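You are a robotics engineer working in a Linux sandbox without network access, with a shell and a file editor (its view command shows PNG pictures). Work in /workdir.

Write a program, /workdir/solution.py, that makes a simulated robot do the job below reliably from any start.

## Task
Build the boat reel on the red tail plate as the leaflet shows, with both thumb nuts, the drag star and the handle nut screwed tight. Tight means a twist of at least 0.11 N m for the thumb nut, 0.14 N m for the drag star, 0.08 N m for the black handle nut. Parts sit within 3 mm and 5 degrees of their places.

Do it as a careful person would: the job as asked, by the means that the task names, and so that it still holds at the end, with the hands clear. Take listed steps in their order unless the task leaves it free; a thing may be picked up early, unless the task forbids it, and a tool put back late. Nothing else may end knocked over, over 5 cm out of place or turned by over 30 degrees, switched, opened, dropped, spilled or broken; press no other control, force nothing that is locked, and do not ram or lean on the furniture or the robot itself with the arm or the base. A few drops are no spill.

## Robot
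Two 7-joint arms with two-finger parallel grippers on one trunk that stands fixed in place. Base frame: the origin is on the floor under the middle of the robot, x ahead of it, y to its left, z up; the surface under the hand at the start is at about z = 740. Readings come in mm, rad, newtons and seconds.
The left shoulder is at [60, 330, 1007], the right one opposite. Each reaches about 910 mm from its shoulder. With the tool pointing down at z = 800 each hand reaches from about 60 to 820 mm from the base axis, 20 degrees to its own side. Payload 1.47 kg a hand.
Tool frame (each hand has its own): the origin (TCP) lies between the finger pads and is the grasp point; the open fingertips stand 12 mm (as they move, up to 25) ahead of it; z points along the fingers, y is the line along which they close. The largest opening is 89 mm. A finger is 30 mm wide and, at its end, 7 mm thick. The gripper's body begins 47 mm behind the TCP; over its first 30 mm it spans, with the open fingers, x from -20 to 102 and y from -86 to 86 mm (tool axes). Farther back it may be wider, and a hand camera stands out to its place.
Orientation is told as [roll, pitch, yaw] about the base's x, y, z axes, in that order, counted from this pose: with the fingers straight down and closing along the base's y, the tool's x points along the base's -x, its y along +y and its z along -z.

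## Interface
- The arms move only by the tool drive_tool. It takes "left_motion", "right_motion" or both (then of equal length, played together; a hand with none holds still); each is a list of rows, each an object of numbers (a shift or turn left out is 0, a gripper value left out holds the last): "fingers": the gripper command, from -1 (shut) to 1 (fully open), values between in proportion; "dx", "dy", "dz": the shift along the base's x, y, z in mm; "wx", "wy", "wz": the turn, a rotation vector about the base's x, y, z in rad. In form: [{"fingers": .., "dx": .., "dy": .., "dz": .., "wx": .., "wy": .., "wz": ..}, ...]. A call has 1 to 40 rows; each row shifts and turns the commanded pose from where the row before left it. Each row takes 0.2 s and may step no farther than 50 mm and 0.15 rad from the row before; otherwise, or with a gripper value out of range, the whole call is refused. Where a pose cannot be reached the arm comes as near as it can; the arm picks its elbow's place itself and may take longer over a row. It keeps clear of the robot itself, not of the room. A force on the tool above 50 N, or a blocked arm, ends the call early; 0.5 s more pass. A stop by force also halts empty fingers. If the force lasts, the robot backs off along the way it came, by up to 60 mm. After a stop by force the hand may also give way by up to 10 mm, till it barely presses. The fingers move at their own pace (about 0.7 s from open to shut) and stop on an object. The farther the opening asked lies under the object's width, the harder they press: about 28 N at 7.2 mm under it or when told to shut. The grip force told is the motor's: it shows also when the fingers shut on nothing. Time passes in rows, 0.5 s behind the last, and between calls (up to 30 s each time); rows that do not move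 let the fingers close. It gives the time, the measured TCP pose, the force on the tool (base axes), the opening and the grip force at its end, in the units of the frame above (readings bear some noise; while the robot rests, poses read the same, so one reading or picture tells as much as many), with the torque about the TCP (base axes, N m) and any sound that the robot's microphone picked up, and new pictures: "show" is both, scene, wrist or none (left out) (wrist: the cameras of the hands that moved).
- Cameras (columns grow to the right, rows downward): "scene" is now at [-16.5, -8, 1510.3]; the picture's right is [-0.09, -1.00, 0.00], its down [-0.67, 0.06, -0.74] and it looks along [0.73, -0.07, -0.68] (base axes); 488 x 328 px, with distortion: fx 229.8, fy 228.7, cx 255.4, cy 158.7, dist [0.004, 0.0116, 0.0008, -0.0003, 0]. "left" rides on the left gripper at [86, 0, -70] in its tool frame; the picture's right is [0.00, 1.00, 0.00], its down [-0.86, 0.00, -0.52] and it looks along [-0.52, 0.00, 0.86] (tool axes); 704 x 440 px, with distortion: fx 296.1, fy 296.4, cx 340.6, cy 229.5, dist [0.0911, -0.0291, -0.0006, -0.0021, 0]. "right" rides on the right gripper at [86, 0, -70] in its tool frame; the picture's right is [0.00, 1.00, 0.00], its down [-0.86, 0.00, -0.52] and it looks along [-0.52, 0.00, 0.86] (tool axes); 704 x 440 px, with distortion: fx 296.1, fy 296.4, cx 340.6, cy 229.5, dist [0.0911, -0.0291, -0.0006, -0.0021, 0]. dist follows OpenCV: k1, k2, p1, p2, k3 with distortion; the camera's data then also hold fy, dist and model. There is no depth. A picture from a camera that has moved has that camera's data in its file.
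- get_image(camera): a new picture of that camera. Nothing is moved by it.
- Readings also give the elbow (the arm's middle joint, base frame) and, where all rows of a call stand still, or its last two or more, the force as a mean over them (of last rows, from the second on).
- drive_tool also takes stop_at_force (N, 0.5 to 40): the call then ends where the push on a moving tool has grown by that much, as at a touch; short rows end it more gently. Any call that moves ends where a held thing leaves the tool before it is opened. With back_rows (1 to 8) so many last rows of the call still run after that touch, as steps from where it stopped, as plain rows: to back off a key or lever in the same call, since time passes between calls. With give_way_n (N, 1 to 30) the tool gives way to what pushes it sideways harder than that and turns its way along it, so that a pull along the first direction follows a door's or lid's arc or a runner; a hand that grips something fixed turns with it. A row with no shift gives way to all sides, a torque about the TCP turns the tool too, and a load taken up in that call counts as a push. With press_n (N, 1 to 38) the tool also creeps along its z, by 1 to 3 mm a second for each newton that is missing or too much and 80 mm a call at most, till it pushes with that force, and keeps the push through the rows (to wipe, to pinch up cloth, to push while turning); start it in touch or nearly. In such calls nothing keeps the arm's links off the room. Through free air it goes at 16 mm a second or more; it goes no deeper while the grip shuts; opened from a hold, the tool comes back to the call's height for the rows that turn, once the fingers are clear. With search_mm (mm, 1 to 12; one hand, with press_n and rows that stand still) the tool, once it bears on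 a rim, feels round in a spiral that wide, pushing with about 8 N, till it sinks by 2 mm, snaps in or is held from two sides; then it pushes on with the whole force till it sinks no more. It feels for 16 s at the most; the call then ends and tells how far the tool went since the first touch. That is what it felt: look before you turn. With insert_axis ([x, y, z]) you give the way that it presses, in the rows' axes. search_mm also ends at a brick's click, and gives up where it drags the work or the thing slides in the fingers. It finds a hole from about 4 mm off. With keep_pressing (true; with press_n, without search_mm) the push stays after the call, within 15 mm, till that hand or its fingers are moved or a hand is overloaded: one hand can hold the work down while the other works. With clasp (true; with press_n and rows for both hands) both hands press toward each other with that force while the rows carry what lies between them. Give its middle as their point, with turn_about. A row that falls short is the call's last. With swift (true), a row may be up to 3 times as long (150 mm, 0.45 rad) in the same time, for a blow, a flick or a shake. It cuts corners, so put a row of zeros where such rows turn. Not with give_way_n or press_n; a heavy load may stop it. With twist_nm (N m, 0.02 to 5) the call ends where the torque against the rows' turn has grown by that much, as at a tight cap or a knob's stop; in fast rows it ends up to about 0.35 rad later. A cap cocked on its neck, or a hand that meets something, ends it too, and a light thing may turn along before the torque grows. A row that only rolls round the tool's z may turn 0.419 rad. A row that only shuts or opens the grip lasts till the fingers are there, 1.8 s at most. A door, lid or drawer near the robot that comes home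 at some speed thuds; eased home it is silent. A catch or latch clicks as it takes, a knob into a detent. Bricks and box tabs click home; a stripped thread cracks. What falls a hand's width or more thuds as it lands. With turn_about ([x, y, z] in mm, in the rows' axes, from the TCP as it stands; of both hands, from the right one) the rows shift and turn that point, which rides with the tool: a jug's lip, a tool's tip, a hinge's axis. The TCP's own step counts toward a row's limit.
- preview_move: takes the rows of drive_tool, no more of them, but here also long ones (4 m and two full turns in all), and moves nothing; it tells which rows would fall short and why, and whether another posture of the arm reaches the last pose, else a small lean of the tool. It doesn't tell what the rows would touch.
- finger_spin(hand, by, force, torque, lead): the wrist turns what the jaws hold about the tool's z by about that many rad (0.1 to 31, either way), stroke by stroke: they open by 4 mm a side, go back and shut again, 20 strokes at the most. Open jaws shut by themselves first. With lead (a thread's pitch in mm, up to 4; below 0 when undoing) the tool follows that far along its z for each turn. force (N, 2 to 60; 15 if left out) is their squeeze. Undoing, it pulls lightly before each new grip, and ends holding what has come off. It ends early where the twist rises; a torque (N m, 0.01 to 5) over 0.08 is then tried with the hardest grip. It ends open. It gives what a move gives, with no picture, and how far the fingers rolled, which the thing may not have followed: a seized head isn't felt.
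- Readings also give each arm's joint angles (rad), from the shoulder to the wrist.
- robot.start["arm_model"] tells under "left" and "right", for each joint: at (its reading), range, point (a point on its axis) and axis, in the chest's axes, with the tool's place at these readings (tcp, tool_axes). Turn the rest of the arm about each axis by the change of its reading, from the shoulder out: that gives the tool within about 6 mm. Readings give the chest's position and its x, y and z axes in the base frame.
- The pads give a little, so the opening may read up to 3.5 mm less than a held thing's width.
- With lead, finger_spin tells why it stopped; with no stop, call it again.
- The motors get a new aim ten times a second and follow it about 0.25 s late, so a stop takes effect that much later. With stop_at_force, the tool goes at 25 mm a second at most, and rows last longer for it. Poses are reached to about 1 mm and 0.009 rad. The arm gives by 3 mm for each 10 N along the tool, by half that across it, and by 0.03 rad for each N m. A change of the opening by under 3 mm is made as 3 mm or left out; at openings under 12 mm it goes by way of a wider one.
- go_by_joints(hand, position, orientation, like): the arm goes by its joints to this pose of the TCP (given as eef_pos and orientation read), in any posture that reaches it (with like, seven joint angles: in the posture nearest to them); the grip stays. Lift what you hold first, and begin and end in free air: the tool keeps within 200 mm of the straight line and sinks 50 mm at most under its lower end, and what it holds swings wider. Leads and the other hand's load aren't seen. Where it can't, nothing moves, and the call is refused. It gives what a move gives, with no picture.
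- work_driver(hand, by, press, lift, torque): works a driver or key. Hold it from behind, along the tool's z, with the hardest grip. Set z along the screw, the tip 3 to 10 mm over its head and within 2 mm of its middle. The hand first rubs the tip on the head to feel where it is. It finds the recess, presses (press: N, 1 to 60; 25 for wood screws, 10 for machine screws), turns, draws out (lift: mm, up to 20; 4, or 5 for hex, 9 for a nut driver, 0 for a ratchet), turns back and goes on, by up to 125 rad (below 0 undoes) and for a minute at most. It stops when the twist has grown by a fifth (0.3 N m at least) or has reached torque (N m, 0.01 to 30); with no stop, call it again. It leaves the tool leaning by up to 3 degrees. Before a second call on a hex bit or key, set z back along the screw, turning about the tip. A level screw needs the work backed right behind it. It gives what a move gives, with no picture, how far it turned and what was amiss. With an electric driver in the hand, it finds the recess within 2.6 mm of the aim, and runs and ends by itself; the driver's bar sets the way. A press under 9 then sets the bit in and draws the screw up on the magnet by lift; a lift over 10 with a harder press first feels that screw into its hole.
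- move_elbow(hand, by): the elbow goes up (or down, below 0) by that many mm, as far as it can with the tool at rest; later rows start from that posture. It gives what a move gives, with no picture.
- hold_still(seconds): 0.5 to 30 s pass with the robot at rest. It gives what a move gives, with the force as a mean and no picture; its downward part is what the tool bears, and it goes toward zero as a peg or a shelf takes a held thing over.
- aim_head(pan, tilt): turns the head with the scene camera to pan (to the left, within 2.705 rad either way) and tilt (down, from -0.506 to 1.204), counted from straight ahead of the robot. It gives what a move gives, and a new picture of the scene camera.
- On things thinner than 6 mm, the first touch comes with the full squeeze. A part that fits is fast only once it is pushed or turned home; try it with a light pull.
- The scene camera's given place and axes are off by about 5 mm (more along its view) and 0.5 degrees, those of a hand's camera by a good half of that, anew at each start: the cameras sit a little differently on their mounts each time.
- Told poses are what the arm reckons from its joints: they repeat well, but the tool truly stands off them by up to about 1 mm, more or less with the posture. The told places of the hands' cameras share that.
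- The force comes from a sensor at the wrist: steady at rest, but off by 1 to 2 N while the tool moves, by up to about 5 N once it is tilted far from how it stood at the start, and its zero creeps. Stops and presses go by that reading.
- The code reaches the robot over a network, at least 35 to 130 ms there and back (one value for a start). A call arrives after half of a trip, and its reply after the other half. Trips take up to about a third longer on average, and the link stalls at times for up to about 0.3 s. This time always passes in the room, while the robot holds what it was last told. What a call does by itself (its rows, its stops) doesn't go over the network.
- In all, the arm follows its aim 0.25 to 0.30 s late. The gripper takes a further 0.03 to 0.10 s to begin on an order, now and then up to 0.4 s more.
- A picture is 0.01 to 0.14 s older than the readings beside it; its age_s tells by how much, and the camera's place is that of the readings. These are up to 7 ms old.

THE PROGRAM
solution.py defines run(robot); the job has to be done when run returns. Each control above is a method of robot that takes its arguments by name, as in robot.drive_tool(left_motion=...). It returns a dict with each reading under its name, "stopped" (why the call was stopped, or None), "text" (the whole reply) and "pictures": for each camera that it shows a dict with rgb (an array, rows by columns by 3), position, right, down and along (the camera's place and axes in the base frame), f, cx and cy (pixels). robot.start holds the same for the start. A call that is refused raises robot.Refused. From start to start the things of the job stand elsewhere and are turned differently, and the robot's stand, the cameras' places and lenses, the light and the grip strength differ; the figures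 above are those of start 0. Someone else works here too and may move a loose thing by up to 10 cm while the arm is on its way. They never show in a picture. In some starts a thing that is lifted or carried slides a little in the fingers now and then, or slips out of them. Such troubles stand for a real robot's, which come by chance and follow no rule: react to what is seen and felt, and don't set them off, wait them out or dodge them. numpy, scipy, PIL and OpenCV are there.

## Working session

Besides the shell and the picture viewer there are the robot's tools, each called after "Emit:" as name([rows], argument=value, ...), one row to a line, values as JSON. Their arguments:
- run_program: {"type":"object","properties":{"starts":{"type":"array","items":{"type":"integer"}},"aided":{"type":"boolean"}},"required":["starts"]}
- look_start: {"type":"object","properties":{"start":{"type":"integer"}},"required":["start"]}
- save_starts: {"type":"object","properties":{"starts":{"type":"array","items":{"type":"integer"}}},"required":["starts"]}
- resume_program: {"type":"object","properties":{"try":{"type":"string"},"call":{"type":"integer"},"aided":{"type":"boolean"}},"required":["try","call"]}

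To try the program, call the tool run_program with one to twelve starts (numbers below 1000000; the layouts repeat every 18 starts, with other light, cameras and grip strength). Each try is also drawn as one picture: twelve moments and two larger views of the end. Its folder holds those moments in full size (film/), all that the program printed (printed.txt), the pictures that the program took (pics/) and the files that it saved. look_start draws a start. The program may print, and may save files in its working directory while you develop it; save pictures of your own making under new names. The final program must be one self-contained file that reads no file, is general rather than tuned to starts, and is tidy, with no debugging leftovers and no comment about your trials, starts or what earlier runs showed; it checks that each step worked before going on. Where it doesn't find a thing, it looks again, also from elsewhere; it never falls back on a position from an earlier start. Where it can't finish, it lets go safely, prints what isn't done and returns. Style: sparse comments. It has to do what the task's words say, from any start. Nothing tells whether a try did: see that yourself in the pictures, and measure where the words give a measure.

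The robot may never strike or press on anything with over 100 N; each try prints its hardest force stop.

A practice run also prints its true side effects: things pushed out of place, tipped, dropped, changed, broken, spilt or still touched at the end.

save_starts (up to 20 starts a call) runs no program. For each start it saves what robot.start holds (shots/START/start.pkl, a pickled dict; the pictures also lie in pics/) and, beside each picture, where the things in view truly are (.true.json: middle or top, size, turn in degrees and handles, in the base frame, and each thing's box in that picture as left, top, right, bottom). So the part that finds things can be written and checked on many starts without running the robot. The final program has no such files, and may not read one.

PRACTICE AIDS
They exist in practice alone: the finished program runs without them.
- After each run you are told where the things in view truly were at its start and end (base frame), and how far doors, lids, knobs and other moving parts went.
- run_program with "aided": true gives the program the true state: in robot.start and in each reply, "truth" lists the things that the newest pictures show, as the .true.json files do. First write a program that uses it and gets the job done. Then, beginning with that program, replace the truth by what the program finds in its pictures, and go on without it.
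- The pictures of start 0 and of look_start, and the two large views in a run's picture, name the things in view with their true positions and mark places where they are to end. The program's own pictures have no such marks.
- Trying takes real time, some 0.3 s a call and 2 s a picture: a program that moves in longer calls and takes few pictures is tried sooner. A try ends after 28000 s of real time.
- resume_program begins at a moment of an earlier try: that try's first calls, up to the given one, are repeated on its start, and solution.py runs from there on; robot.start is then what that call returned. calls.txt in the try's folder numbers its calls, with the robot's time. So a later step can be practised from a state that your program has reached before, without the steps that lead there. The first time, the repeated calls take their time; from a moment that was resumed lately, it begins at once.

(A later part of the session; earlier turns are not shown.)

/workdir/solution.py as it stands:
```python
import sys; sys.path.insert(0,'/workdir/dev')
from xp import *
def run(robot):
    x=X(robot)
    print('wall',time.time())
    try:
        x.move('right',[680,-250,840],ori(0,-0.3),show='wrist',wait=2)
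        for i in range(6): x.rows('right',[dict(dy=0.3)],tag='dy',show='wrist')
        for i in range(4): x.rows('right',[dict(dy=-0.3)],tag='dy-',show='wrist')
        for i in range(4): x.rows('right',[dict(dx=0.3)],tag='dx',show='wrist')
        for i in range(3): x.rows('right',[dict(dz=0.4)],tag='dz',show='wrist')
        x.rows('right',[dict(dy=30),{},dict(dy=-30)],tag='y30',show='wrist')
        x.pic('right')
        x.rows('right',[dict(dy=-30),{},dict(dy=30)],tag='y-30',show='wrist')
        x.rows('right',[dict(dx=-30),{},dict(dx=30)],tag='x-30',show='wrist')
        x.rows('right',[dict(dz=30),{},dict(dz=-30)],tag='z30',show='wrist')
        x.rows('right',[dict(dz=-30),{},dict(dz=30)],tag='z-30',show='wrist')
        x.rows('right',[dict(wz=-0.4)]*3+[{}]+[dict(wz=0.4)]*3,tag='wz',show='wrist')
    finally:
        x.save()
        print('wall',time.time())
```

```bash
cd /workdir; head -1 runs/005_start*/printed.txt; cat > dev/a1.py <<'EOF'
import pickle,cv2,numpy as np
from scipy.optimize import least_squares
from scipy.spatial.transform import Rotation as Rot
np.set_printoptions(precision=2,suppress=True,linewidth=200)
for s in (0,6):
    L=pickle.load(open(f'runs/005_start{s}/log.pkl','rb'))[1:]
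    P=[r['pictures']['right'] for t,r in L]
    p0=P[0]; K=np.array([[p0['f'],0,p0['cx']],[0,p0['fy'],p0['cy']],[0,0,1]])
    g=[cv2.cvtColor(p['rgb'],cv2.COLOR_RGB2GRAY) for p in P]
    m=np.ones_like(g[0]); m[260:,:260]=0; m[260:,420:]=0
    pts=cv2.goodFeaturesToTrack(cv2.GaussianBlur(g[0],(0,0),1),300,0.01,8,mask=m,blockSize=7)
    C=np.array([p0['right'],p0['down'],p0['along']]).T
    u=cv2.undistortPoints(pts,K,p0['dist'])[:,0]
    d=np.c_[u,np.ones(len(u))]@C.T
    X=p0['position']+d*((755-p0['position'][2])/d[:,2])[:,None]
    tcp=np.array(L[0][1]['right_eef_pos'])
    cmd=np.zeros(3)
    for i,(t,r) in enumerate(L):
        cmd+={'dy':[0,.3,0],'dy-':[0,-.3,0],'dx':[.3,0,0],'dz':[0,0,.4]}.get(t,[0,0,0])
        q,ok,_=cv2.calcOpticalFlowPyrLK(g[0],g[i],pts,None,winSize=(15,15),criteria=(3,50,0.001))
        v=cv2.undistortPoints(q,K,p0['dist'])[:,0]
        def res(a):
            Y=(X-tcp-a[:3])@Rot.from_rotvec(a[3:]/1000).as_matrix()+tcp
            c=(Y-p0['position'])@C
            return ((c[:,:2]/c[:,2:]-v)*296).ravel()
        a=least_squares(res,np.zeros(6),loss='soft_l1',f_scale=0.1).x
        print(t.ljust(5),'cmd',cmd,'img',a[:3],a[3:],'told',np.array(r.get('right_eef_pos',tcp))-tcp,'cam',P[i]['position']-p0['position'], P[i]['age_s'])
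EOF
python3 dev/a1.py
```

```text
==> runs/005_start0/printed.txt <==
wall 1798440442.0579224

==> runs/005_start2/printed.txt <==
wall 1798440444.841745

==> runs/005_start4/printed.txt <==
wall 1798440446.1055524

==> runs/005_start6/printed.txt <==
wall 1798440442.4302185
      cmd [0. 0. 0.] img [ 0.   -0.01  0.01] [ 0.08 -0.08 -0.03] told [0. 0. 0.] cam [0. 0. 0.] 0.03
dy    cmd [0.  0.3 0. ] img [0.01 0.36 0.19] [0.27 0.21 0.12] told [0.  0.4 0.2] cam [0.  0.3 0.2] 0.038
dy    cmd [0.  0.6 0. ] img [-0.09  0.58  0.25] [-0.8  -0.45 -0.17] told [0.  0.4 0.2] cam [0.  0.3 0.2] 0.036
dy    cmd [0.  0.9 0. ] img [0.18 1.07 0.06] [2.88 0.52 1.94] told [0.  1.5 0.2] cam [0.2 1.7 0.1] 0.033
dy    cmd [0.  1.2 0. ] img [-0.    1.39  0.17] [ 0.1  -0.39  0.22] told [0.  1.3 0.2] cam [0.2 1.5 0.1] 0.041
dy    cmd [0.  1.5 0. ] img [0.03 1.44 0.2 ] [ 0.1  -0.01  0.21] told [0.  1.3 0.2] cam [0.2 1.5 0.1] 0.015
dy    cmd [0.  1.8 0. ] img [0.17 2.57 0.31] [0.38 0.97 0.37] told [0.2 2.6 0.2] cam [0.4 2.6 0.2] 0.033
dy-   cmd [0.  1.5 0. ] img [ 0.46  1.75 -0.08] [3.9  1.66 2.34] told [0.2 2.4 0.1] cam [0.4 2.4 0.1] 0.018
dy-   cmd [0.  1.2 0. ] img [0.05 0.93 0.05] [ 1.94 -0.19  1.  ] told [0.2 1.4 0.4] cam [0.1 1.4 0. ] 0.025
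dy-   cmd [0.  0.9 0. ] img [0.08 1.36 0.22] [0.52 0.05 0.39] told [0.2 1.5 0.5] cam [0.1 1.5 0. ] 0.033
dy-   cmd [0.  0.6 0. ] img [-0.16  1.08  0.03] [ 1.68 -1.45  0.21] told [0.2 1.5 0.4] cam [0.1 1.5 0. ] 0.041
dx    cmd [0.3 0.6 0. ] img [0.07 1.42 0.24] [0.16 0.19 0.1 ] told [0.2 1.5 0.4] cam [0.1 1.5 0. ] 0.015
dx    cmd [0.6 0.6 0. ] img [0.02 1.35 0.18] [ 0.43 -0.37  0.19] told [0.2 1.5 0.4] cam [0.1 1.5 0. ] 0.023
dx    cmd [0.9 0.6 0. ] img [1.31 0.97 0.08] [2.11 1.97 1.29] told [1.2 1.3 0. ] cam [1.2 1.4 0.2] 0.041
dx    cmd [1.2 0.6 0. ] img [1.42 0.67 0.02] [3.84 2.27 1.99] told [1.2 1.3 0. ] cam [1.2 1.5 0.2] 0.025
dz    cmd [1.2 0.6 0.4] img [1.12 1.37 0.22] [ 0.27  0.88 -0.07] told [1.2 1.4 0. ] cam [1.2 1.5 0.2] 0.03
dz    cmd [1.2 0.6 0.8] img [1.07 1.31 1.32] [0.58 0.23 0.08] told [1.2 1.3 1.3] cam [1.3 1.6 1.2] 0.027
dz    cmd [1.2 0.6 1.2] img [1.08 1.12 1.11] [1.88 0.07 0.47] told [1.2 1.3 1.2] cam [1.3 1.6 1.1] 0.035
y30   cmd [1.2 0.6 1.2] img [1.25 0.78 1.64] [ 1.14 -1.21 -0.59] told [1.5 0.8 1.7] cam [1.6 1.1 1.5] 0.017
      cmd [1.2 0.6 1.2] img [ 1.66 -0.32  1.53] [5.95 1.79 2.  ] told [0. 0. 0.] cam [1.6 1.2 1.6] 0.04
y-30  cmd [1.2 0.6 1.2] img [ 1.32 -0.52  1.64] [5.64 1.98 1.44] told [1.1 1.2 1.9] cam [1.3 1.2 1.7] 0.042
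x-30  cmd [1.2 0.6 1.2] img [0.71 0.26 2.04] [ 1.19  0.71 -1.04] told [0.9 0.7 2. ] cam [1.2 0.8 1.9] 0.04
z30   cmd [1.2 0.6 1.2] img [1.01 0.34 0.97] [1.62 0.73 0.67] told [1.1 0.6 1. ] cam [1.1 0.9 1.1] 0.019
z-30  cmd [1.2 0.6 1.2] img [0.71 0.98 0.91] [ 0.76  0.69 -0.33] told [0.9 1.  0.9] cam [0.9 1.3 1. ] 0.017
wz    cmd [1.2 0.6 1.2] img [1.22 1.78 2.01] [0.02 0.1  0.92] told [1.3 1.7 2.1] cam [1.5 1.8 2.2] 0.036
      cmd [0. 0. 0.] img [-0.   -0.   -0.01] [-0.02 -0.03  0.02] told [0. 0. 0.] cam [0. 0. 0.] 0.089
dy    cmd [0.  0.3 0. ] img [-0.46 -0.03 -0.33] [-0.61  5.74 -1.08] told [-0.9  0.1  0.3] cam [-0.7  0.1  0. ] 0.106
dy    cmd [0.  0.6 0. ] img [-0.71  0.51 -0.36] [-0.71  3.52 -1.08] told [-1.   0.9  0.2] cam [-1.   1.  -0.3] 0.103
dy    cmd [0.  0.9 0. ] img [-0.61  0.99 -0.26] [-0.45  5.22 -0.42] told [-1.   1.   0.3] cam [-1.   1.  -0.2] 0.087
dy    cmd [0.  1.2 0. ] img [-0.25  0.85 -0.24] [ 1.07  9.5  -0.47] told [-1.   0.9  0.3] cam [-1.   1.  -0.2] 0.084
dy    cmd [0.  1.5 0. ] img [-0.29  0.94 -0.26] [ 0.46  8.79 -0.38] told [-1.   1.   0.3] cam [-1.   1.  -0.2] 0.091
dy    cmd [0.  1.8 0. ] img [ 0.4   2.12 -0.14] [ 0.07  5.73 -0.56] told [-0.1  2.1  0.3] cam [0.2 2.  0.1] 0.098
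dy-   cmd [0.  1.5 0. ] img [ 0.22  2.19 -0.19] [-0.47  4.44 -0.58] told [-0.2  2.   0.3] cam [0.2 2.  0.1] 0.105
dy-   cmd [0.  1.2 0. ] img [ 0.65  0.8  -0.19] [ 1.02  8.28 -1.19] told [0.1 1.  0.4] cam [ 0.3  0.8 -0.1] 0.102
dy-   cmd [0.  0.9 0. ] img [ 0.33  1.05 -0.19] [-0.43  4.26 -1.03] told [0.1 1.1 0.4] cam [ 0.3  0.9 -0.1] 0.109
dy-   cmd [0.  0.6 0. ] img [ 2.01  0.48 -0.37] [ 7.73 23.14 -1.17] told [0.1 1.1 0.4] cam [ 0.3  0.9 -0.1] 0.106
dx    cmd [0.3 0.6 0. ] img [ 0.12  1.09 -0.21] [-1.05  1.55 -0.39] told [0.1 1.1 0.4] cam [ 0.3  0.9 -0.1] 0.09
dx    cmd [0.6 0.6 0. ] img [ 0.31  1.05 -0.2 ] [-0.45  3.83 -0.75] told [0.1 1.1 0.4] cam [ 0.3  0.9 -0.1] 0.097
dx    cmd [0.9 0.6 0. ] img [ 0.02  1.07 -0.24] [-1.06  0.37 -0.39] told [0.1 1.1 0.4] cam [ 0.3  0.9 -0.1] 0.104
dx    cmd [1.2 0.6 0. ] img [ 1.16  0.96 -0.05] [ 1.83  8.98 -0.9 ] told [1.2 1.2 0.5] cam [1.1 1.3 0. ] 0.112
dz    cmd [1.2 0.6 0.4] img [2.11 0.99 0.95] [ 1.76 11.95 -1.68] told [1.  1.  1.2] cam [1.1 1.3 0.9] 0.085
dz    cmd [1.2 0.6 0.8] img [1.24 1.17 0.98] [-0.58  2.67 -1.12] told [1.  1.  1.2] cam [1.1 1.3 0.8] 0.093
dz    cmd [1.2 0.6 1.2] img [1.86 0.97 1.  ] [ 1.73 10.12 -1.72] told [1.  1.  1.1] cam [1.1 1.3 0.8] 0.09
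y30   cmd [1.2 0.6 1.2] img [0.63 1.68 1.94] [-0.09  0.26  0.44] told [0.7 0.5 2.3] cam [0.7 0.5 1.8] 0.11
      cmd [1.2 0.6 1.2] img [ 2.35 -0.05  2.05] [ 4.66 17.38 -1.72] told [0. 0. 0.] cam [0.7 0.4 1.7] 0.087
y-30  cmd [1.2 0.6 1.2] img [0.63 1.15 1.28] [-2.78  0.71 -1.29] told [0.7 0.6 1.8] cam [0.9 1.  1.7] 0.096
x-30  cmd [1.2 0.6 1.2] img [0.77 0.4  1.65] [ 0.19  5.85 -1.75] told [1.  0.7 2.3] cam [1.1 0.6 2. ] 0.095
z30   cmd [1.2 0.6 1.2] img [1.96 0.26 2.43] [-0.01  4.43 -2.3 ] told [0.9 0.5 1.8] cam [1.1 0.4 1.5] 0.097
z-30  cmd [1.2 0.6 1.2] img [0.61 0.83 1.25] [-0.1   6.06 -1.56] told [-0.4  0.8  1.4] cam [-0.1  1.2  1. ] 0.106
wz    cmd [1.2 0.6 1.2] img [0.63 1.22 1.96] [-1.06  1.32  2.14] told [0.6 1.4 1.7] cam [0.8 1.3 1.5] 0.085
```

```bash
cd /workdir; df -h . | tail -1
cat > dev/cam0.py <<'EOF'
import numpy as np,cv2
def KC(p):
    return np.array([[p['f'],0,p['cx']],[0,p['fy'],p['cy']],[0,0,1]]),np.array([p['right'],p['down'],p['along']]).T
def proj(p,X):
    K,C=KC(p); c=(np.asarray(X,float).reshape(-1,3)-p['position'])@C
    uv=cv2.projectPoints(c,np.zeros(3),np.zeros(3),K,np.array(p['dist']))[0][:,0]
    uv[c[:,2]<1]=-1e4
    return uv
def ortho(p,z,x0,x1,y0,y1,res):
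    xs=np.arange(x1,x0,-res); ys=np.arange(y1,y0,-res)
    X,Y=np.meshgrid(xs,ys,indexing='ij')
    uv=proj(p,np.c_[X.ravel(),Y.ravel(),np.full(X.size,z)]).reshape(*X.shape,2).astype(np.float32)
    return cv2.remap(p['rgb'],uv[...,0],uv[...,1],cv2.INTER_CUBIC)
EOF
python3 -c "
import sys; sys.path.insert(0,'dev')
from cam0 import *
import pickle
ims=[]
for s in [0,1,3,8,9,12,13,15,16]:
    d=pickle.load(open(f'shots/{s}/start.pkl','rb'))
    im=ortho(d['pictures']['scene'],740,100,1200,-850,850,3)[:,:,::-1].copy()
    for x in range(200,1200,200): cv2.putText(im,str(x),(0,int((1200-x)/3)),0,0.35,(0,255,255)); cv2.line(im,(0,int((1200-x)/3)),(600,int((1200-x)/3)),(0,255,255))
    for y in range(-800,801,400): cv2.line(im,(int((850-y)/3),0),(int((850-y)/3),400),(0,255,255))
    cv2.putText(im,str(s),(30,20),0,0.7,(0,0,255),2)
    ims.append(im)
cv2.imwrite('v/m.png',np.vstack([np.hstack(ims[i:i+3]) for i in range(0,9,3)]))
"
```

```text
/dev/vda        252G  1.6G   80G   2% /
```

View /workdir/v/m.png

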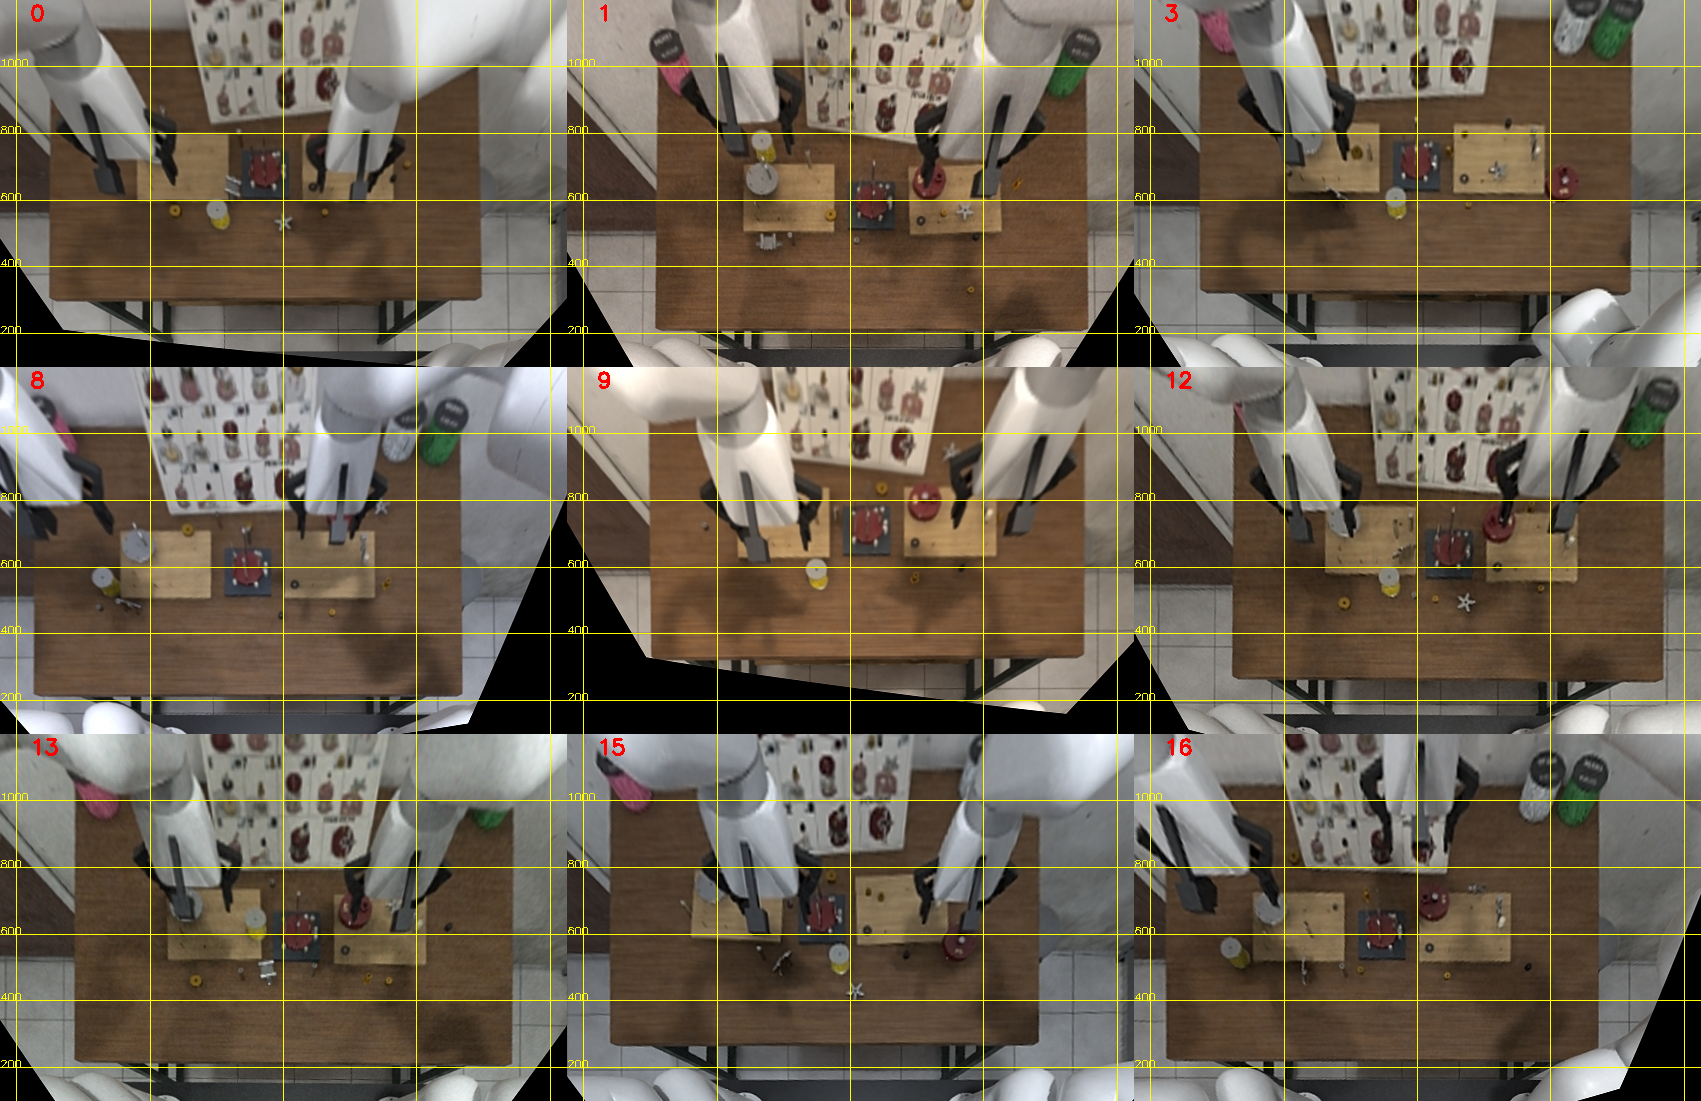

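```bash
cd /workdir
cat > dev/collect.py <<'EOF'
import numpy as np, pickle, cv2, time
from scipy.spatial.transform import Rotation as Rot
R0=np.diag([-1.,1,-1]); SH={'left':np.array([60,330,1007.]),'right':np.array([60,-330,1007.])}
def rot(v): return Rot.from_rotvec(v).as_matrix()
def rz(a): return rot([0,0,a])
def ori(yaw,pitch): return rz(yaw)@rot([0,-pitch,0])@R0
def split(R):
    ax=np.cross([0,0,-1],R[:,2]); s=np.linalg.norm(ax); t=ax/max(s,1e-9)*np.arctan2(s,-R[2,2])
    Y=rot(-t)@R@R0.T
    return t,np.arctan2(Y[1,0],Y[0,0])
def wrist(h,p,R):
    v=(SH[h]-(p-247*R[:,2]))@R
    return np.hypot(v[2],np.hypot(v[0],v[1])-76), np.arctan2(v[1],v[0])%(2*np.pi)
BOX=np.array([[-15,15,-58,58,-47,13],[-33,33,-86,86,-300,-40],[-58,112,-19,19,-300,-52]],float)
def clear(p,R,pts):
    q=(pts-p)@R; d=1e9
    for b in BOX:
        e=np.maximum(np.maximum(b[0::2]-q,q-b[1::2]),0); d=min(d,np.sqrt((e**2).sum(1).min()))
    return d
class C:
    def __init__(s,robot):
        s.robot=robot; s.r=robot.start; s.log=[]; s.f=open('log.txt','w'); s.keep('start',robot.start)
    def keep(s,tag,r):
        r=dict(r); r['pictures']={c:{**p,'rgb':cv2.imencode('.png',p['rgb'])[1]} for c,p in r.get('pictures',{}).items()}
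        s.log.append((tag,r))
    def pose(s,h): return np.array(s.r[h+'_eef_pos']), Rot.from_euler('xyz',s.r[h+'_orientation']).as_matrix()@R0
    def path(s,h,p1,R1,zsafe):
        p0,Ra=s.pose(h); t0,y0=split(Ra); t1,y1=split(R1)
        j=s.r[h+'_joint angles'][6]; psi=np.pi+(j if h=='left' else -j)
        m=wrist(h,p0,Ra)[1]; m+=2*np.pi*round((psi-m)/2/np.pi)
        dy=y1-y0; dy+=2*np.pi*round((wrist(h,p1,R1)[1]-m-dy)/2/np.pi)
        a=p0.copy(); b=p1.copy()
        if zsafe: a[2]=max(a[2],zsafe); b[2]=max(b[2],zsafe)
        P=[]
        def seg(pa,pb,ta,tb,ya,yb):
            n=int(np.ceil(max(np.linalg.norm(pb-pa)/65,(np.linalg.norm(tb-ta)+abs(yb-ya))/0.35,1e-3)))
            for u in np.arange(1,n+1)/n: P.append((pa+(pb-pa)*u,rot(ta+(tb-ta)*u)@rz(ya+(yb-ya)*u)@R0))
        if a[2]>p0[2]: seg(p0,a,t0,t0,y0,y0); P.append(P[-1])
        seg(a,b,t0,t1,y0,y0+dy)
        if b[2]>p1[2]: P.append(P[-1]); seg(b,p1,t1,t1,y1,y1)
        rows=[]
        for p,R in P:
            d=p-p0; w=Rot.from_matrix(R@Ra.T).as_rotvec(); p0,Ra=p,R
            rows.append(dict(zip(['dx','dy','dz','wx','wy','wz'],map(float,[*d,*w]))))
        return rows+[{}]
    def go(s,tag,zsafe=0,show='wrist',**T):
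        M={h+'_motion':s.path(h,*T[h],zsafe) for h in T}; n=max(map(len,M.values()))
        M={k:v+[{}]*(n-len(v)) for k,v in M.items()}
        t=s.r['t']; s.r=r=s.robot.drive_tool(**M,swift=True,show=show); s.keep(tag,r)
        for h in T:
            p,R=s.pose(h)
            print(tag,h,n,'dt %.1f'%(r['t']-t),np.round(T[h][0]),'err',np.round(p-T[h][0],1),'%.3f'%np.linalg.norm(Rot.from_matrix(R@T[h][1].T).as_rotvec()),np.round(wrist(h,*T[h]),2),r[h+'_joint angles'],r[h+'_elbow'],r['stopped'],[l for l in r['text'].split('\n') if not l.startswith(('t:','left_','right_','chest','head','left joints','right joints'))],file=s.f,flush=True)
def campose(cam,yaw,pitch):
    R=ori(yaw,pitch); return np.array(cam)-R@[86,0,-70],R
def run(robot):
    c=C(robot)
    try:
        park={h:campose([380,sg*420,1040],np.pi,-0.3) for h,sg in (('left',1),('right',-1))}
        c.go('park',show='both',**park)
        T={}
        def upd():
            for t in c.r['truth']:
                T[t['name'],tuple(np.round(np.array(t['centre'])/20))]=t
        upd()
        w=[t for t in T.values() if 'washer' in t['name']][0]['centre']
        J=np.array([np.round((w[0]+48-40)/50)*50+40,np.round((w[1]+140)/50)*50,0])
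        for t in T.values():
            if t['name']=='tail plate': J=np.array([t['centre'][0],t['centre'][1]+6,0])
        for dx,a,b in [(-170,340,110),(-170,110,340),(-20,110,340),(-20,340,110),(110,340,110),(110,110,340)]:
            c.go('survey',left=campose(J+[dx,a,1000],np.pi,-0.5),right=campose(J+[dx,-b,1000],np.pi,-0.5)); upd()
        for t in T.values():
            if t['name']=='tail plate': J=np.array([t['centre'][0],t['centre'][1]+6,0])
        c.go('park',show='none',**park)
        pts=[J+[140+0.3*z,y,740+z] for y in range(-260,260,15) for z in range(0,300,15)]
        for t in T.values():
            r=max(t['size'][:2])/2
            if r<100: pts+=[[t['centre'][0]+u,t['centre'][1]+v,t['foot_top_z'][1]] for u in np.linspace(-r,r,5) for v in np.linspace(-r,r,5)]
        pts=np.array(pts,float)
        def views(h,X,d,k):
            out=[]
            for yaw in np.arange(0,2*np.pi,0.26):
              for pitch in (-0.6,-0.3,0,0.3):
                for off in (0,0.25,-0.25):
                    b=0.54+pitch+off
                    if b>1.0: continue
                    v=rz(yaw)@[np.sin(b),0,-np.cos(b)]
                    for dd in (d,d+30,d+60):
                        p,R=campose(X-dd*v,yaw,pitch); L,psi=wrist(h,p,R); L2=wrist(h,np.array([p[0],p[1],max(p[2],880)]),R)[0]
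                        if max(L,L2)<635 and L>230 and 0.6<psi<5.7 and p[2]>790 and clear(p,R,pts)>20:
                            out.append((dd/60+abs(pitch)+abs(off)+abs(b-0.55),v,p,R,psi)); break
            sel=[]
            for i in range(k):
                if not out: break
                sel.append(min(out,key=lambda o:o[0]+0.15*abs(o[4]-np.pi)+sum(3*max(0,0.8-np.linalg.norm(o[1]-q[1])) for q in sel)))
            return sorted(sel,key=lambda o:o[4])
        for h in ('left','right'):
            for o in views(h,J+[0,0,780],180,5): c.go('reel',880,**{h:o[2:4]})
            todo=[t for t in T.values() if 'board' not in t['name'] and 'jig' not in t['name'] and 'tail' not in t['name'] and (t['centre'][1]>0)==(h=='left')]
            for i,t in enumerate(sorted(todo,key=lambda t:abs(t['centre'][1]))):
                V=views(h,np.array(t['centre']),150,3)
                for o in V[::1 if i%2 else -1]: c.go(t['name']+'@%d,%d,%d'%tuple(t['centre']),880,**{h:o[2:4]})
            c.go('park',900,show='none',**{h:park[h]})
    finally:
        pickle.dump(c.log,open('log.pkl','wb'))
EOF
cp dev/collect.py solution.py
```

```text
(no output)
```

Emit:
run_program(starts=[13,9], aided=true)

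```text
start 13: the program ran to its end; ended at 172 s after 65 calls; force stops 0; side effects: none; picture: runs/006_start13/film.png
truly, at the start (base frame, mm): yellow spool middle [599.0, 66.0, 773.0], turned 90.0 degrees; frame pillar middle [466.0, 107.0, 762.0], turned -180.0 degrees; frame pillar middle [481.0, -99.0, 762.0], turned 10.0 degrees; reel foot middle [490.0, 35.0, 748.0], turned -78.0 degrees; bridge plate middle [662.0, 265.0, 794.0], turned -89.0 degrees; steel pinion middle [744.0, 22.0, 746.0], turned 134.0 degrees; brass main gear middle [456.0, 243.0, 744.0], turned -5.0 degrees; black drag washer middle [542.0, -190.0, 760.0], turned -90.0 degrees; brass spacer middle [469.0, -259.0, 750.0], turned -146.0 degrees; red side cover middle [654.0, -217.0, 767.0], turned -90.0 degrees; crank handle middle [645.0, -395.0, 769.0], turned -90.0 degrees; thumb nut middle [464.0, -322.0, 745.0], turned 162.0 degrees; thumb nut middle [811.0, -329.0, 745.0], turned -176.0 degrees; drag star middle [675.0, -333.0, 756.0], turned 11.0 degrees; black handle nut middle [625.0, -499.0, 748.0], turned 57.0 degrees; frame board middle [618.0, 189.0, 758.0], turned -89.0 degrees
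truly, at the end (base frame, mm): yellow spool middle [599.0, 66.0, 773.0], turned 90.0 degrees; frame pillar middle [466.0, 107.0, 762.0], turned -180.0 degrees; frame pillar middle [481.0, -99.0, 762.0], turned 10.0 degrees; reel foot middle [490.0, 35.0, 748.0], turned -78.0 degrees; bridge plate middle [662.0, 265.0, 794.0], turned -89.0 degrees; steel pinion middle [744.0, 22.0, 746.0], turned 134.0 degrees; brass main gear middle [456.0, 243.0, 744.0], turned -5.0 degrees; black drag washer middle [542.0, -190.0, 760.0], turned -90.0 degrees; brass spacer middle [469.0, -259.0, 750.0], turned -146.0 degrees; red side cover middle [654.0, -217.0, 767.0], turned -90.0 degrees; crank handle middle [645.0, -395.0, 769.0], turned -90.0 degrees; thumb nut middle [464.0, -322.0, 745.0], turned 162.0 degrees; drag star middle [675.0, -333.0, 756.0], turned 11.0 degrees; drive board middle [610.0, -295.0, 751.0], turned -90.0 degrees; frame board middle [618.0, 189.0, 758.0], turned -89.0 degrees

start 9: the program ran to its end; ended at 176 s after 62 calls; force stops 0; side effects: none; picture: runs/006_start9/film.png
truly, at the start (base frame, mm): yellow spool middle [551.0, 94.0, 761.0], turned -42.0 degrees; frame pillar middle [706.0, 94.0, 774.0], turned -178.0 degrees; frame pillar middle [719.0, 38.0, 762.0], turned 88.0 degrees; reel foot middle [625.0, 262.0, 774.0], turned 45.0 degrees; bridge plate middle [756.0, 270.0, 794.0], turned -90.0 degrees; steel pinion middle [705.0, 427.0, 746.0], turned -46.0 degrees; brass main gear middle [813.0, -96.0, 744.0], turned -55.0 degrees; black drag washer middle [642.0, -190.0, 760.0], turned -90.0 degrees; brass spacer middle [549.0, -192.0, 750.0], turned 47.0 degrees; red side cover middle [754.0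, -217.0, 767.0], turned -90.0 degrees; crank handle middle [745.0, -395.0, 769.0], turned -90.0 degrees; thumb nut middle [681.0, -488.0, 745.0], turned 115.0 degrees; thumb nut middle [724.0, -439.0, 749.0], turned -175.0 degrees; drag star middle [914.0, -300.0, 744.0], turned -82.0 degrees; black handle nut middle [578.0, -330.0, 748.0], turned -170.0 degrees
truly, at the end (base frame, mm): yellow spool middle [551.0, 94.0, 761.0], turned -42.0 degrees; frame pillar middle [706.0, 94.0, 774.0], turned -178.0 degrees; frame pillar middle [719.0, 38.0, 762.0], turned 88.0 degrees; reel foot middle [625.0, 262.0, 774.0], turned 45.0 degrees; bridge plate middle [756.0, 270.0, 794.0], turned -90.0 degrees; steel pinion middle [705.0, 427.0, 746.0], turned -46.0 degrees; brass main gear middle [813.0, -96.0, 744.0], turned -55.0 degrees; black drag washer middle [642.0, -190.0, 760.0], turned -90.0 degrees; brass spacer middle [549.0, -192.0, 750.0], turned 47.0 degrees; red side cover middle [754.0, -217.0, 767.0], turned -90.0 degrees; crank handle middle [745.0, -395.0, 769.0], turned -90.0 degrees; drag star middle [914.0, -300.0, 744.0], turned -82.0 degrees; black handle nut middle [578.0, -330.0, 748.0], turned -170.0 degrees
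```

```bash
cd /workdir; cut -c1-260 runs/006_start9/log.txt | sed 's/None \[\]//; s/  */ /g' | awk 'NR<12 || NR%4==0 || /reach|short|stop/' | head -40
```

```text
park left 11 dt 2.9 [319. 420. 948.] err [-0.3 -0.3 0.1] 0.004 [205.06 2.77] [-0.143, -1.014, -0.267, 2.916, -0.169, 0.941, -0.236] [-161.9, 312.0, 1205.1] 
park right 11 dt 2.9 [ 319. -420. 948.] err [-0.1 0.5 -0.3] 0.003 [205.06 3.52] [0.054, -1.073, -0.45, 2.906, -0.394, 0.99, -0.056] [-172.8, -365.2, 1188.0] 
survey left 6 dt 2.7 [478. 290. 897.] err [ 0.6 -0.2 0.8] 0.004 [245.94 3.27] [-0.002, -0.295, 0.099, 2.78, -0.117, 0.152, 0.211] [25.0, 324.9, 1303.1] 
survey right 6 dt 2.7 [ 478. -160. 897.] err [ 0.6 -2. 0.3] 0.007 [285.71 2.65] [0.119, -0.18, 0.267, 2.621, -0.546, 0.258, 0.888] [56.0, -317.0, 1303.9] 
survey left 5 dt 2.6 [478. 60. 897.] err [0.2 0.6 0.4] 0.004 [342. 3.85] [-0.288, -0.005, 0.908, 2.395, -0.71, 0.433, 1.225] [100.8, 299.0, 1300.1] 
survey right 5 dt 2.6 [ 478. -390. 897.] err [-0.6 1.4 -0.5] 0.005 [249.01 3.33] [0.257, -0.311, -0.469, 2.77, -0.216, 0.164, -0.021] [21.9, -364.1, 1300.1] 
survey left 4 dt 1.6 [628. 60. 897.] err [-0.5 -0.4 -0.8] 0.005 [461.63 3.69] [-0.178, 0.482, 0.744, 1.89, -0.998, 0.632, 1.187] [233.9, 325.1, 1249.1] 
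survey right 4 dt 1.6 [ 628. -390. 897.] err [0.5 0.4 0.4] 0.006 [393.26 3.28] [0.562, 0.236, -0.651, 2.21, 0.602, 0.29, -0.583] [169.0, -299.1, 1281.9] 
survey left 5 dt 2.6 [628. 290. 897.] err [-0.1 0. 0.4] 0.004 [391.14 3.23] [-0.757, 0.262, 0.806, 2.218, -0.674, 0.286, 0.588] [167.0, 379.1, 1281.0] 
survey right 5 dt 2.6 [ 628. -160. 897.] err [-0.5 -0.3 -0.2] 0.005 [419.29 2.78] [1.148, 0.368, -0.841, 2.136, 0.279, 0.297, 0.162] [152.1, -219.9, 1267.9] 
survey left 4 dt 2.3 [758. 290. 897.] err [ 0.3 -0.1 -0.5] 0.004 [519.15 3.21] [-0.497, 0.675, 0.674, 1.641, -0.789, 0.541, 0.565] [265.0, 404.0, 1209.9] 
survey right 4 dt 2.3 [ 758. -160. 897.] err [ 0.9 -0.2 0.8] 0.006 [541.48 2.85] [0.733, 0.712, -0.59, 1.555, 0.426, 0.504, 0.026] [246.1, -201.0, 1200.0] 
park right 10 dt 2.9 [ 319. -420. 948.] err [ 0.4 3. -0.2] 0.002 [205.06 3.52] [0.066, -1.079, -0.456, 2.908, -0.4, 0.991, -0.047] [-174.0, -369.0, 1187.1] 
reel left 10 dt 2.8 [692. 4. 879.] err [-0.4 -0. -0.2] 0.002 [615.45 5.09] [0.415, 0.881, -0.037, 1.037, 0.34, 1.14, 1.799] [297.8, 226.9, 1153.1] 
frame pillar@719,38,762 left 10 dt 3.5 [705. 34. 895.] err [-0.3 0.2 0.1] 0.007 [590.95 0.74] [0.18, 0.81, 0.49, 1.215, -0.651, 1.045, -2.084] [295.9, 262.2, 1176.1] 
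frame pillar@706,94,774 left 8 dt 2.6 [706. 85. 833.] err [ 0.8 -0.5 0.9] 0.006 [618.87 5.04] [0.358, 0.946, 0.012, 1.005, -0.014, 1.189, 1.908] [311.1, 234.9, 1136.0] 
reel foot@625,262,774 left 11 dt 2.9 [616. 262. 833.] err [-0.9 0.1 -1.2] 0.004 [489.66 3.24] [-0.187, 0.478, 0.346, 1.838, -0.209, 0.862, 0.237] [239.0, 345.7, 1244.2] 
bridge plate@756,270,794 left 13 dt 3.3 [770. 284. 877.] err [0. 1. 0.1] 0.005 [597.55 0.91] [-0.232, 0.888, 0.613, 1.171, -0.799, 1.11, -1.874] [315.0, 359.0, 1158.1] 
park left 11 dt 2.9 [319. 420. 948.] err [-0.3 -0.2 -0.7] 0.008 [205.06 2.77] [-0.218, -1.005, -0.197, 2.923, -0.08, 0.929, -0.316] [-157.1, 291.9, 1207.0] 
reel right 5 dt 1.7 [685. -29. 890.] err [-0.8 0.3 -0.9] 0.002 [631.47 4.49] [0.276, 0.96, 0.382, 0.867, -0.319, 1.363, -1.227] [312.0, -238.1, 1135.1] 
brass main gear@813,-96,744 right 6 dt 1.9 [ 763. -177. 838.] err [ 0. 0. -0.8] 0.003 [558.91 4.16] [-0.281, 0.859, 0.546, 1.47, 0.173, 0.546, -1.126] [309.0, -373.9, 1164.0] 
brass spacer@549,-192,750 right 8 dt 2.4 [ 553. -200. 809.] err [ 0.5 -0.2 0.4] 0.004 [436.77 4.94] [-0.141, 0.387, 0.414, 2.065, -0.223, 0.731, -1.648] [217.1, -331.0, 1259.9] 
red side cover@754,-217,767 right 10 dt 3.5 [ 748. -223. 826.] err [-0.2 0. -0.4] 0.004 [623.28 3.75] [-0.033, 1.018, 0.377, 0.951, -0.344, 1.227, -0.464] [335.0, -320.2, 1120.0] 
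black handle nut@578,-330,748 right 13 dt 3.3 [ 580. -339. 807.] err [ 0.3 1.1 -0.3] 0.005 [446.52 4.96] [-0.365, 0.415, 0.367, 2.023, -0.209, 0.742, -1.672] [219.0, -371.0, 1254.9] 
thumb nut@724,-439,749 right 6 dt 2.8 [ 721. -445. 833.] err [0.1 0.3 0.7] 0.005 [599.07 1.21] [0.04, 0.876, -0.349, 1.173, 0.295, 1.147, 1.787] [317.1, -338.0, 1157.0] 
thumb nut@681,-488,745 right 11 dt 2.9 [ 673. -492. 804.] err [ 0.1 -0.5 0.3] 0.002 [560.01 3.9 ] [-0.314, 0.738, 0.075, 1.461, -0.063, 0.946, -0.723] [285.1, -398.8, 1189.1] 
```

```bash
cd /workdir; cat > dev/load.py <<'EOF'
import pickle,cv2,numpy as np
def load(run):
    L=pickle.load(open(f'/workdir/runs/{run}/log.pkl','rb'))
    for t,r in L:
        for p in r['pictures'].values(): p['rgb']=cv2.imdecode(p['rgb'],1)
    return L
def grid(ims,n):
    ims=list(ims)+[ims[0]*0]*(-len(ims)%n)
    return np.vstack([np.hstack(ims[i:i+n]) for i in range(0,len(ims),n)])
EOF
python3 -c "
import sys; sys.path.insert(0,'dev')
from cam0 import *; from load import *
L=load('006_start13')
ims=[]
for t,r in L:
    if '@' in t:
        p=list(r['pictures'].values())[0]
        X=np.array(list(map(float,t.split('@')[1].split(','))))
        u,v=proj(p,X)[0]
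        w=100 if any(k in t for k in ('bridge','cover','crank','spool','foot')) else 60 if ('star' in t or 'pillar' in t) else 40
        M=np.array([[w/100,0,u-w],[0,w/100,v-w]])
        im=cv2.warpAffine(p['rgb'],M,(200,200),flags=cv2.INTER_CUBIC|cv2.WARP_INVERSE_MAP)[::-1,::-1,::-1]
        ims.append(np.clip(im*1.2,0,255).astype(np.uint8))
cv2.imwrite('v/m.png',grid(ims,9))
"
```

```text
(no output)
```

View /workdir/v/m.png

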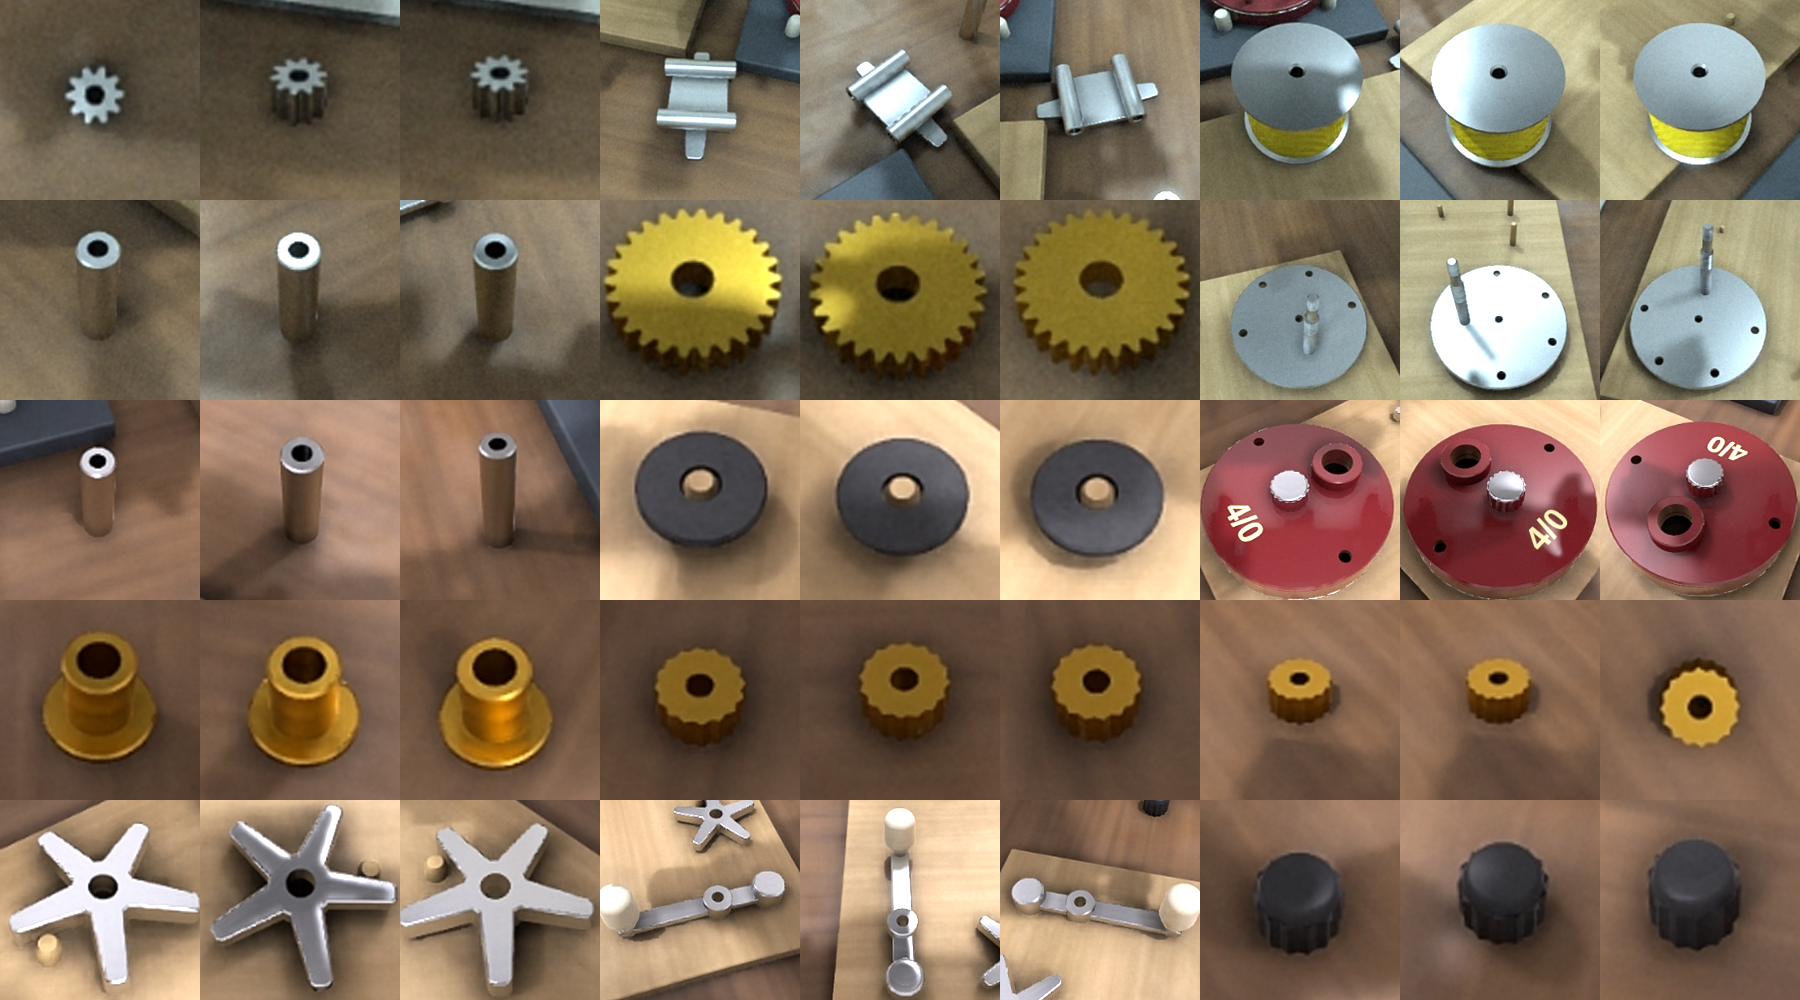

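```bash
cd /workdir; python3 -c "
import sys; sys.path.insert(0,'dev')
from cam0 import *; from load import *
L=load('006_start9')
S=[r for t,r in L if t=='survey']
ims=[S[i]['pictures'][h]['rgb'][:,:,::-1] for i in (4,3,0) for h in ('left','right')]
cv2.imwrite('v/m.png',grid(ims,2))
"
```

```text
(no output)
```

View /workdir/v/m.png

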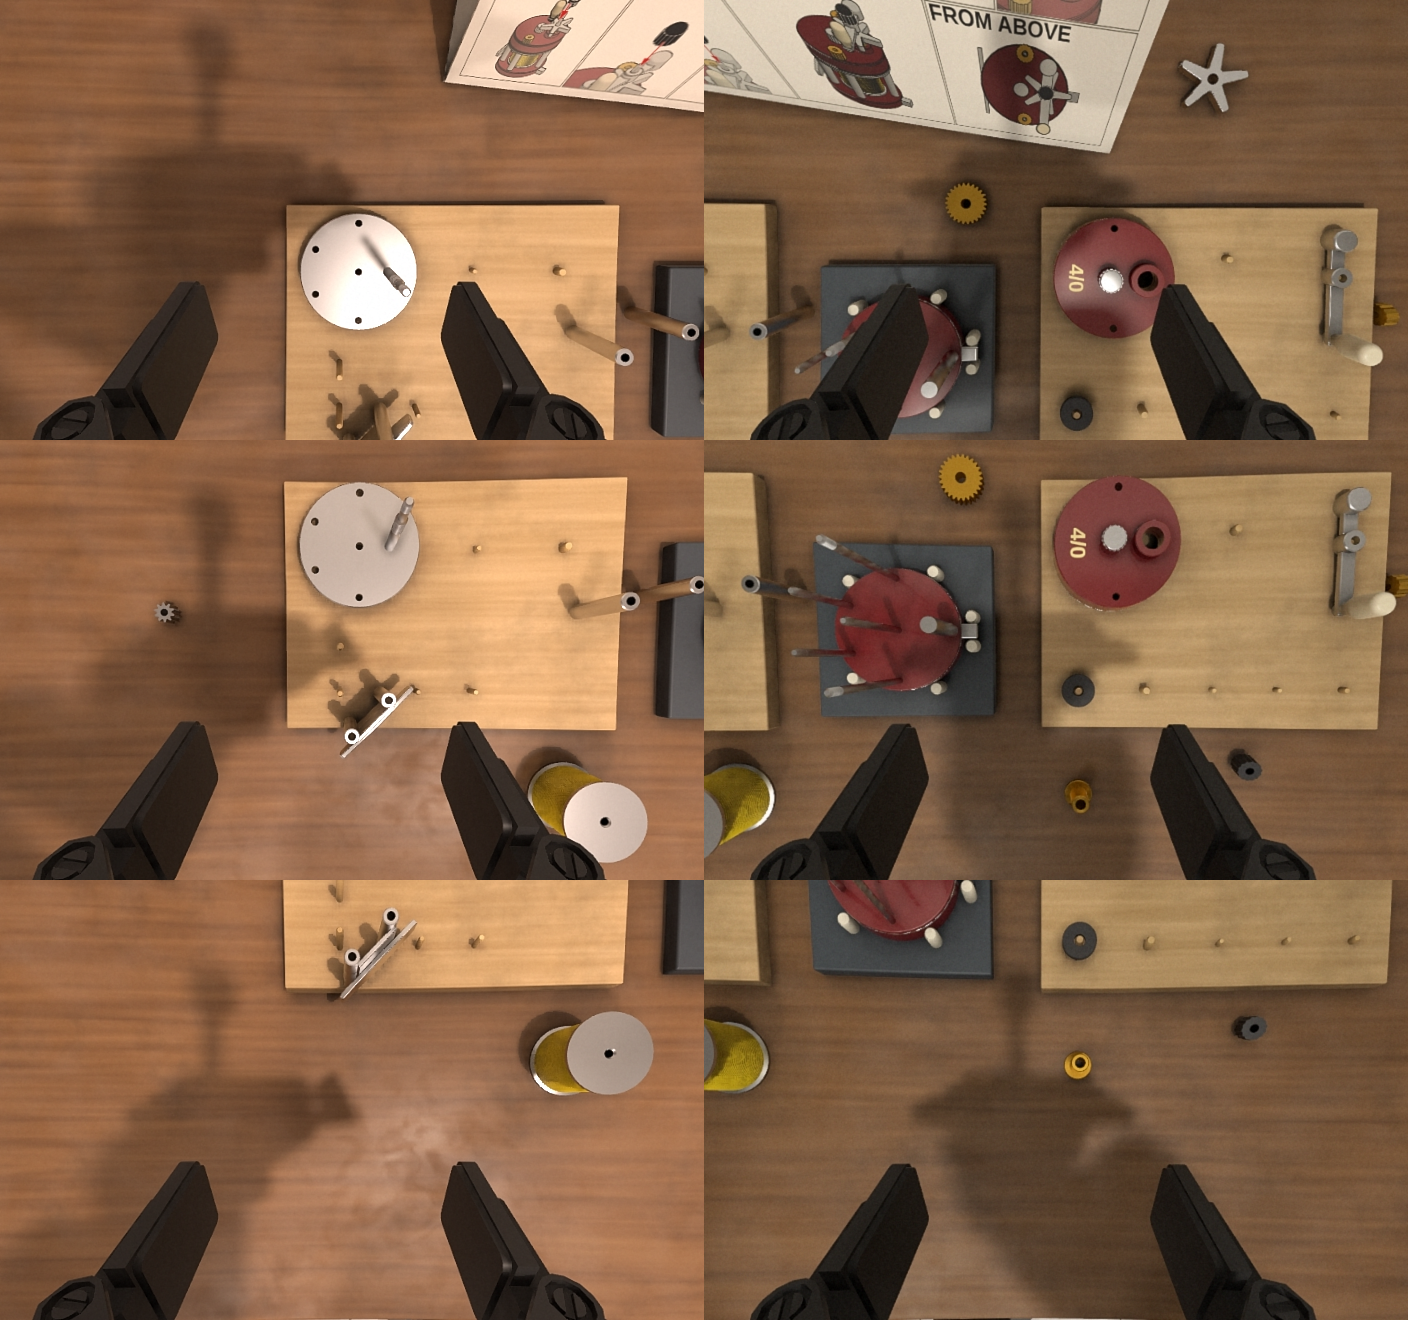

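```bash
cd /workdir; python3 - <<'EOF'
s=open('dev/collect.py').read()
s=s.replace("""[(-170,340,110),(-170,110,340),(-20,110,340),(-20,340,110),(110,340,110),(110,110,340)]:
            c.go('survey',left=campose(J+[dx,a,1000],np.pi,-0.5),right=campose(J+[dx,-b,1000],np.pi,-0.5)); upd()""","""[(-170,330,100),(-170,100,330),(-80,170,420),(-80,420,170),(10,330,100),(10,100,330),(110,170,420),(110,420,170)]:
            pt={-170:-0.15,-80:-0.33}.get(dx,-0.5)
            c.go('survey',f=1 if dx>-100 and dx<100 else -0.7,left=campose(J+[dx,a,1000],np.pi,pt),right=campose(J+[dx,-b,1000],np.pi,pt)); upd()""")
s=s.replace("def go(s,tag,zsafe=0,show='wrist',**T):","def go(s,tag,zsafe=0,show='wrist',f=1,**T):").replace("        t=s.r['t']; s.r","        for v in M.values(): v[0]={**v[0],'fingers':f}\n        t=s.r['t']; s.r")
s=s.replace("V=views(h,np.array(t['centre']),150,3)","V=views(h,np.array(t['centre']),150,3 if t['tilt'] or 'foot' in t['name'] else 2)")
open('dev/collect.py','w').write(s)
EOF
cp dev/collect.py solution.py
```

```text
(no output)
```

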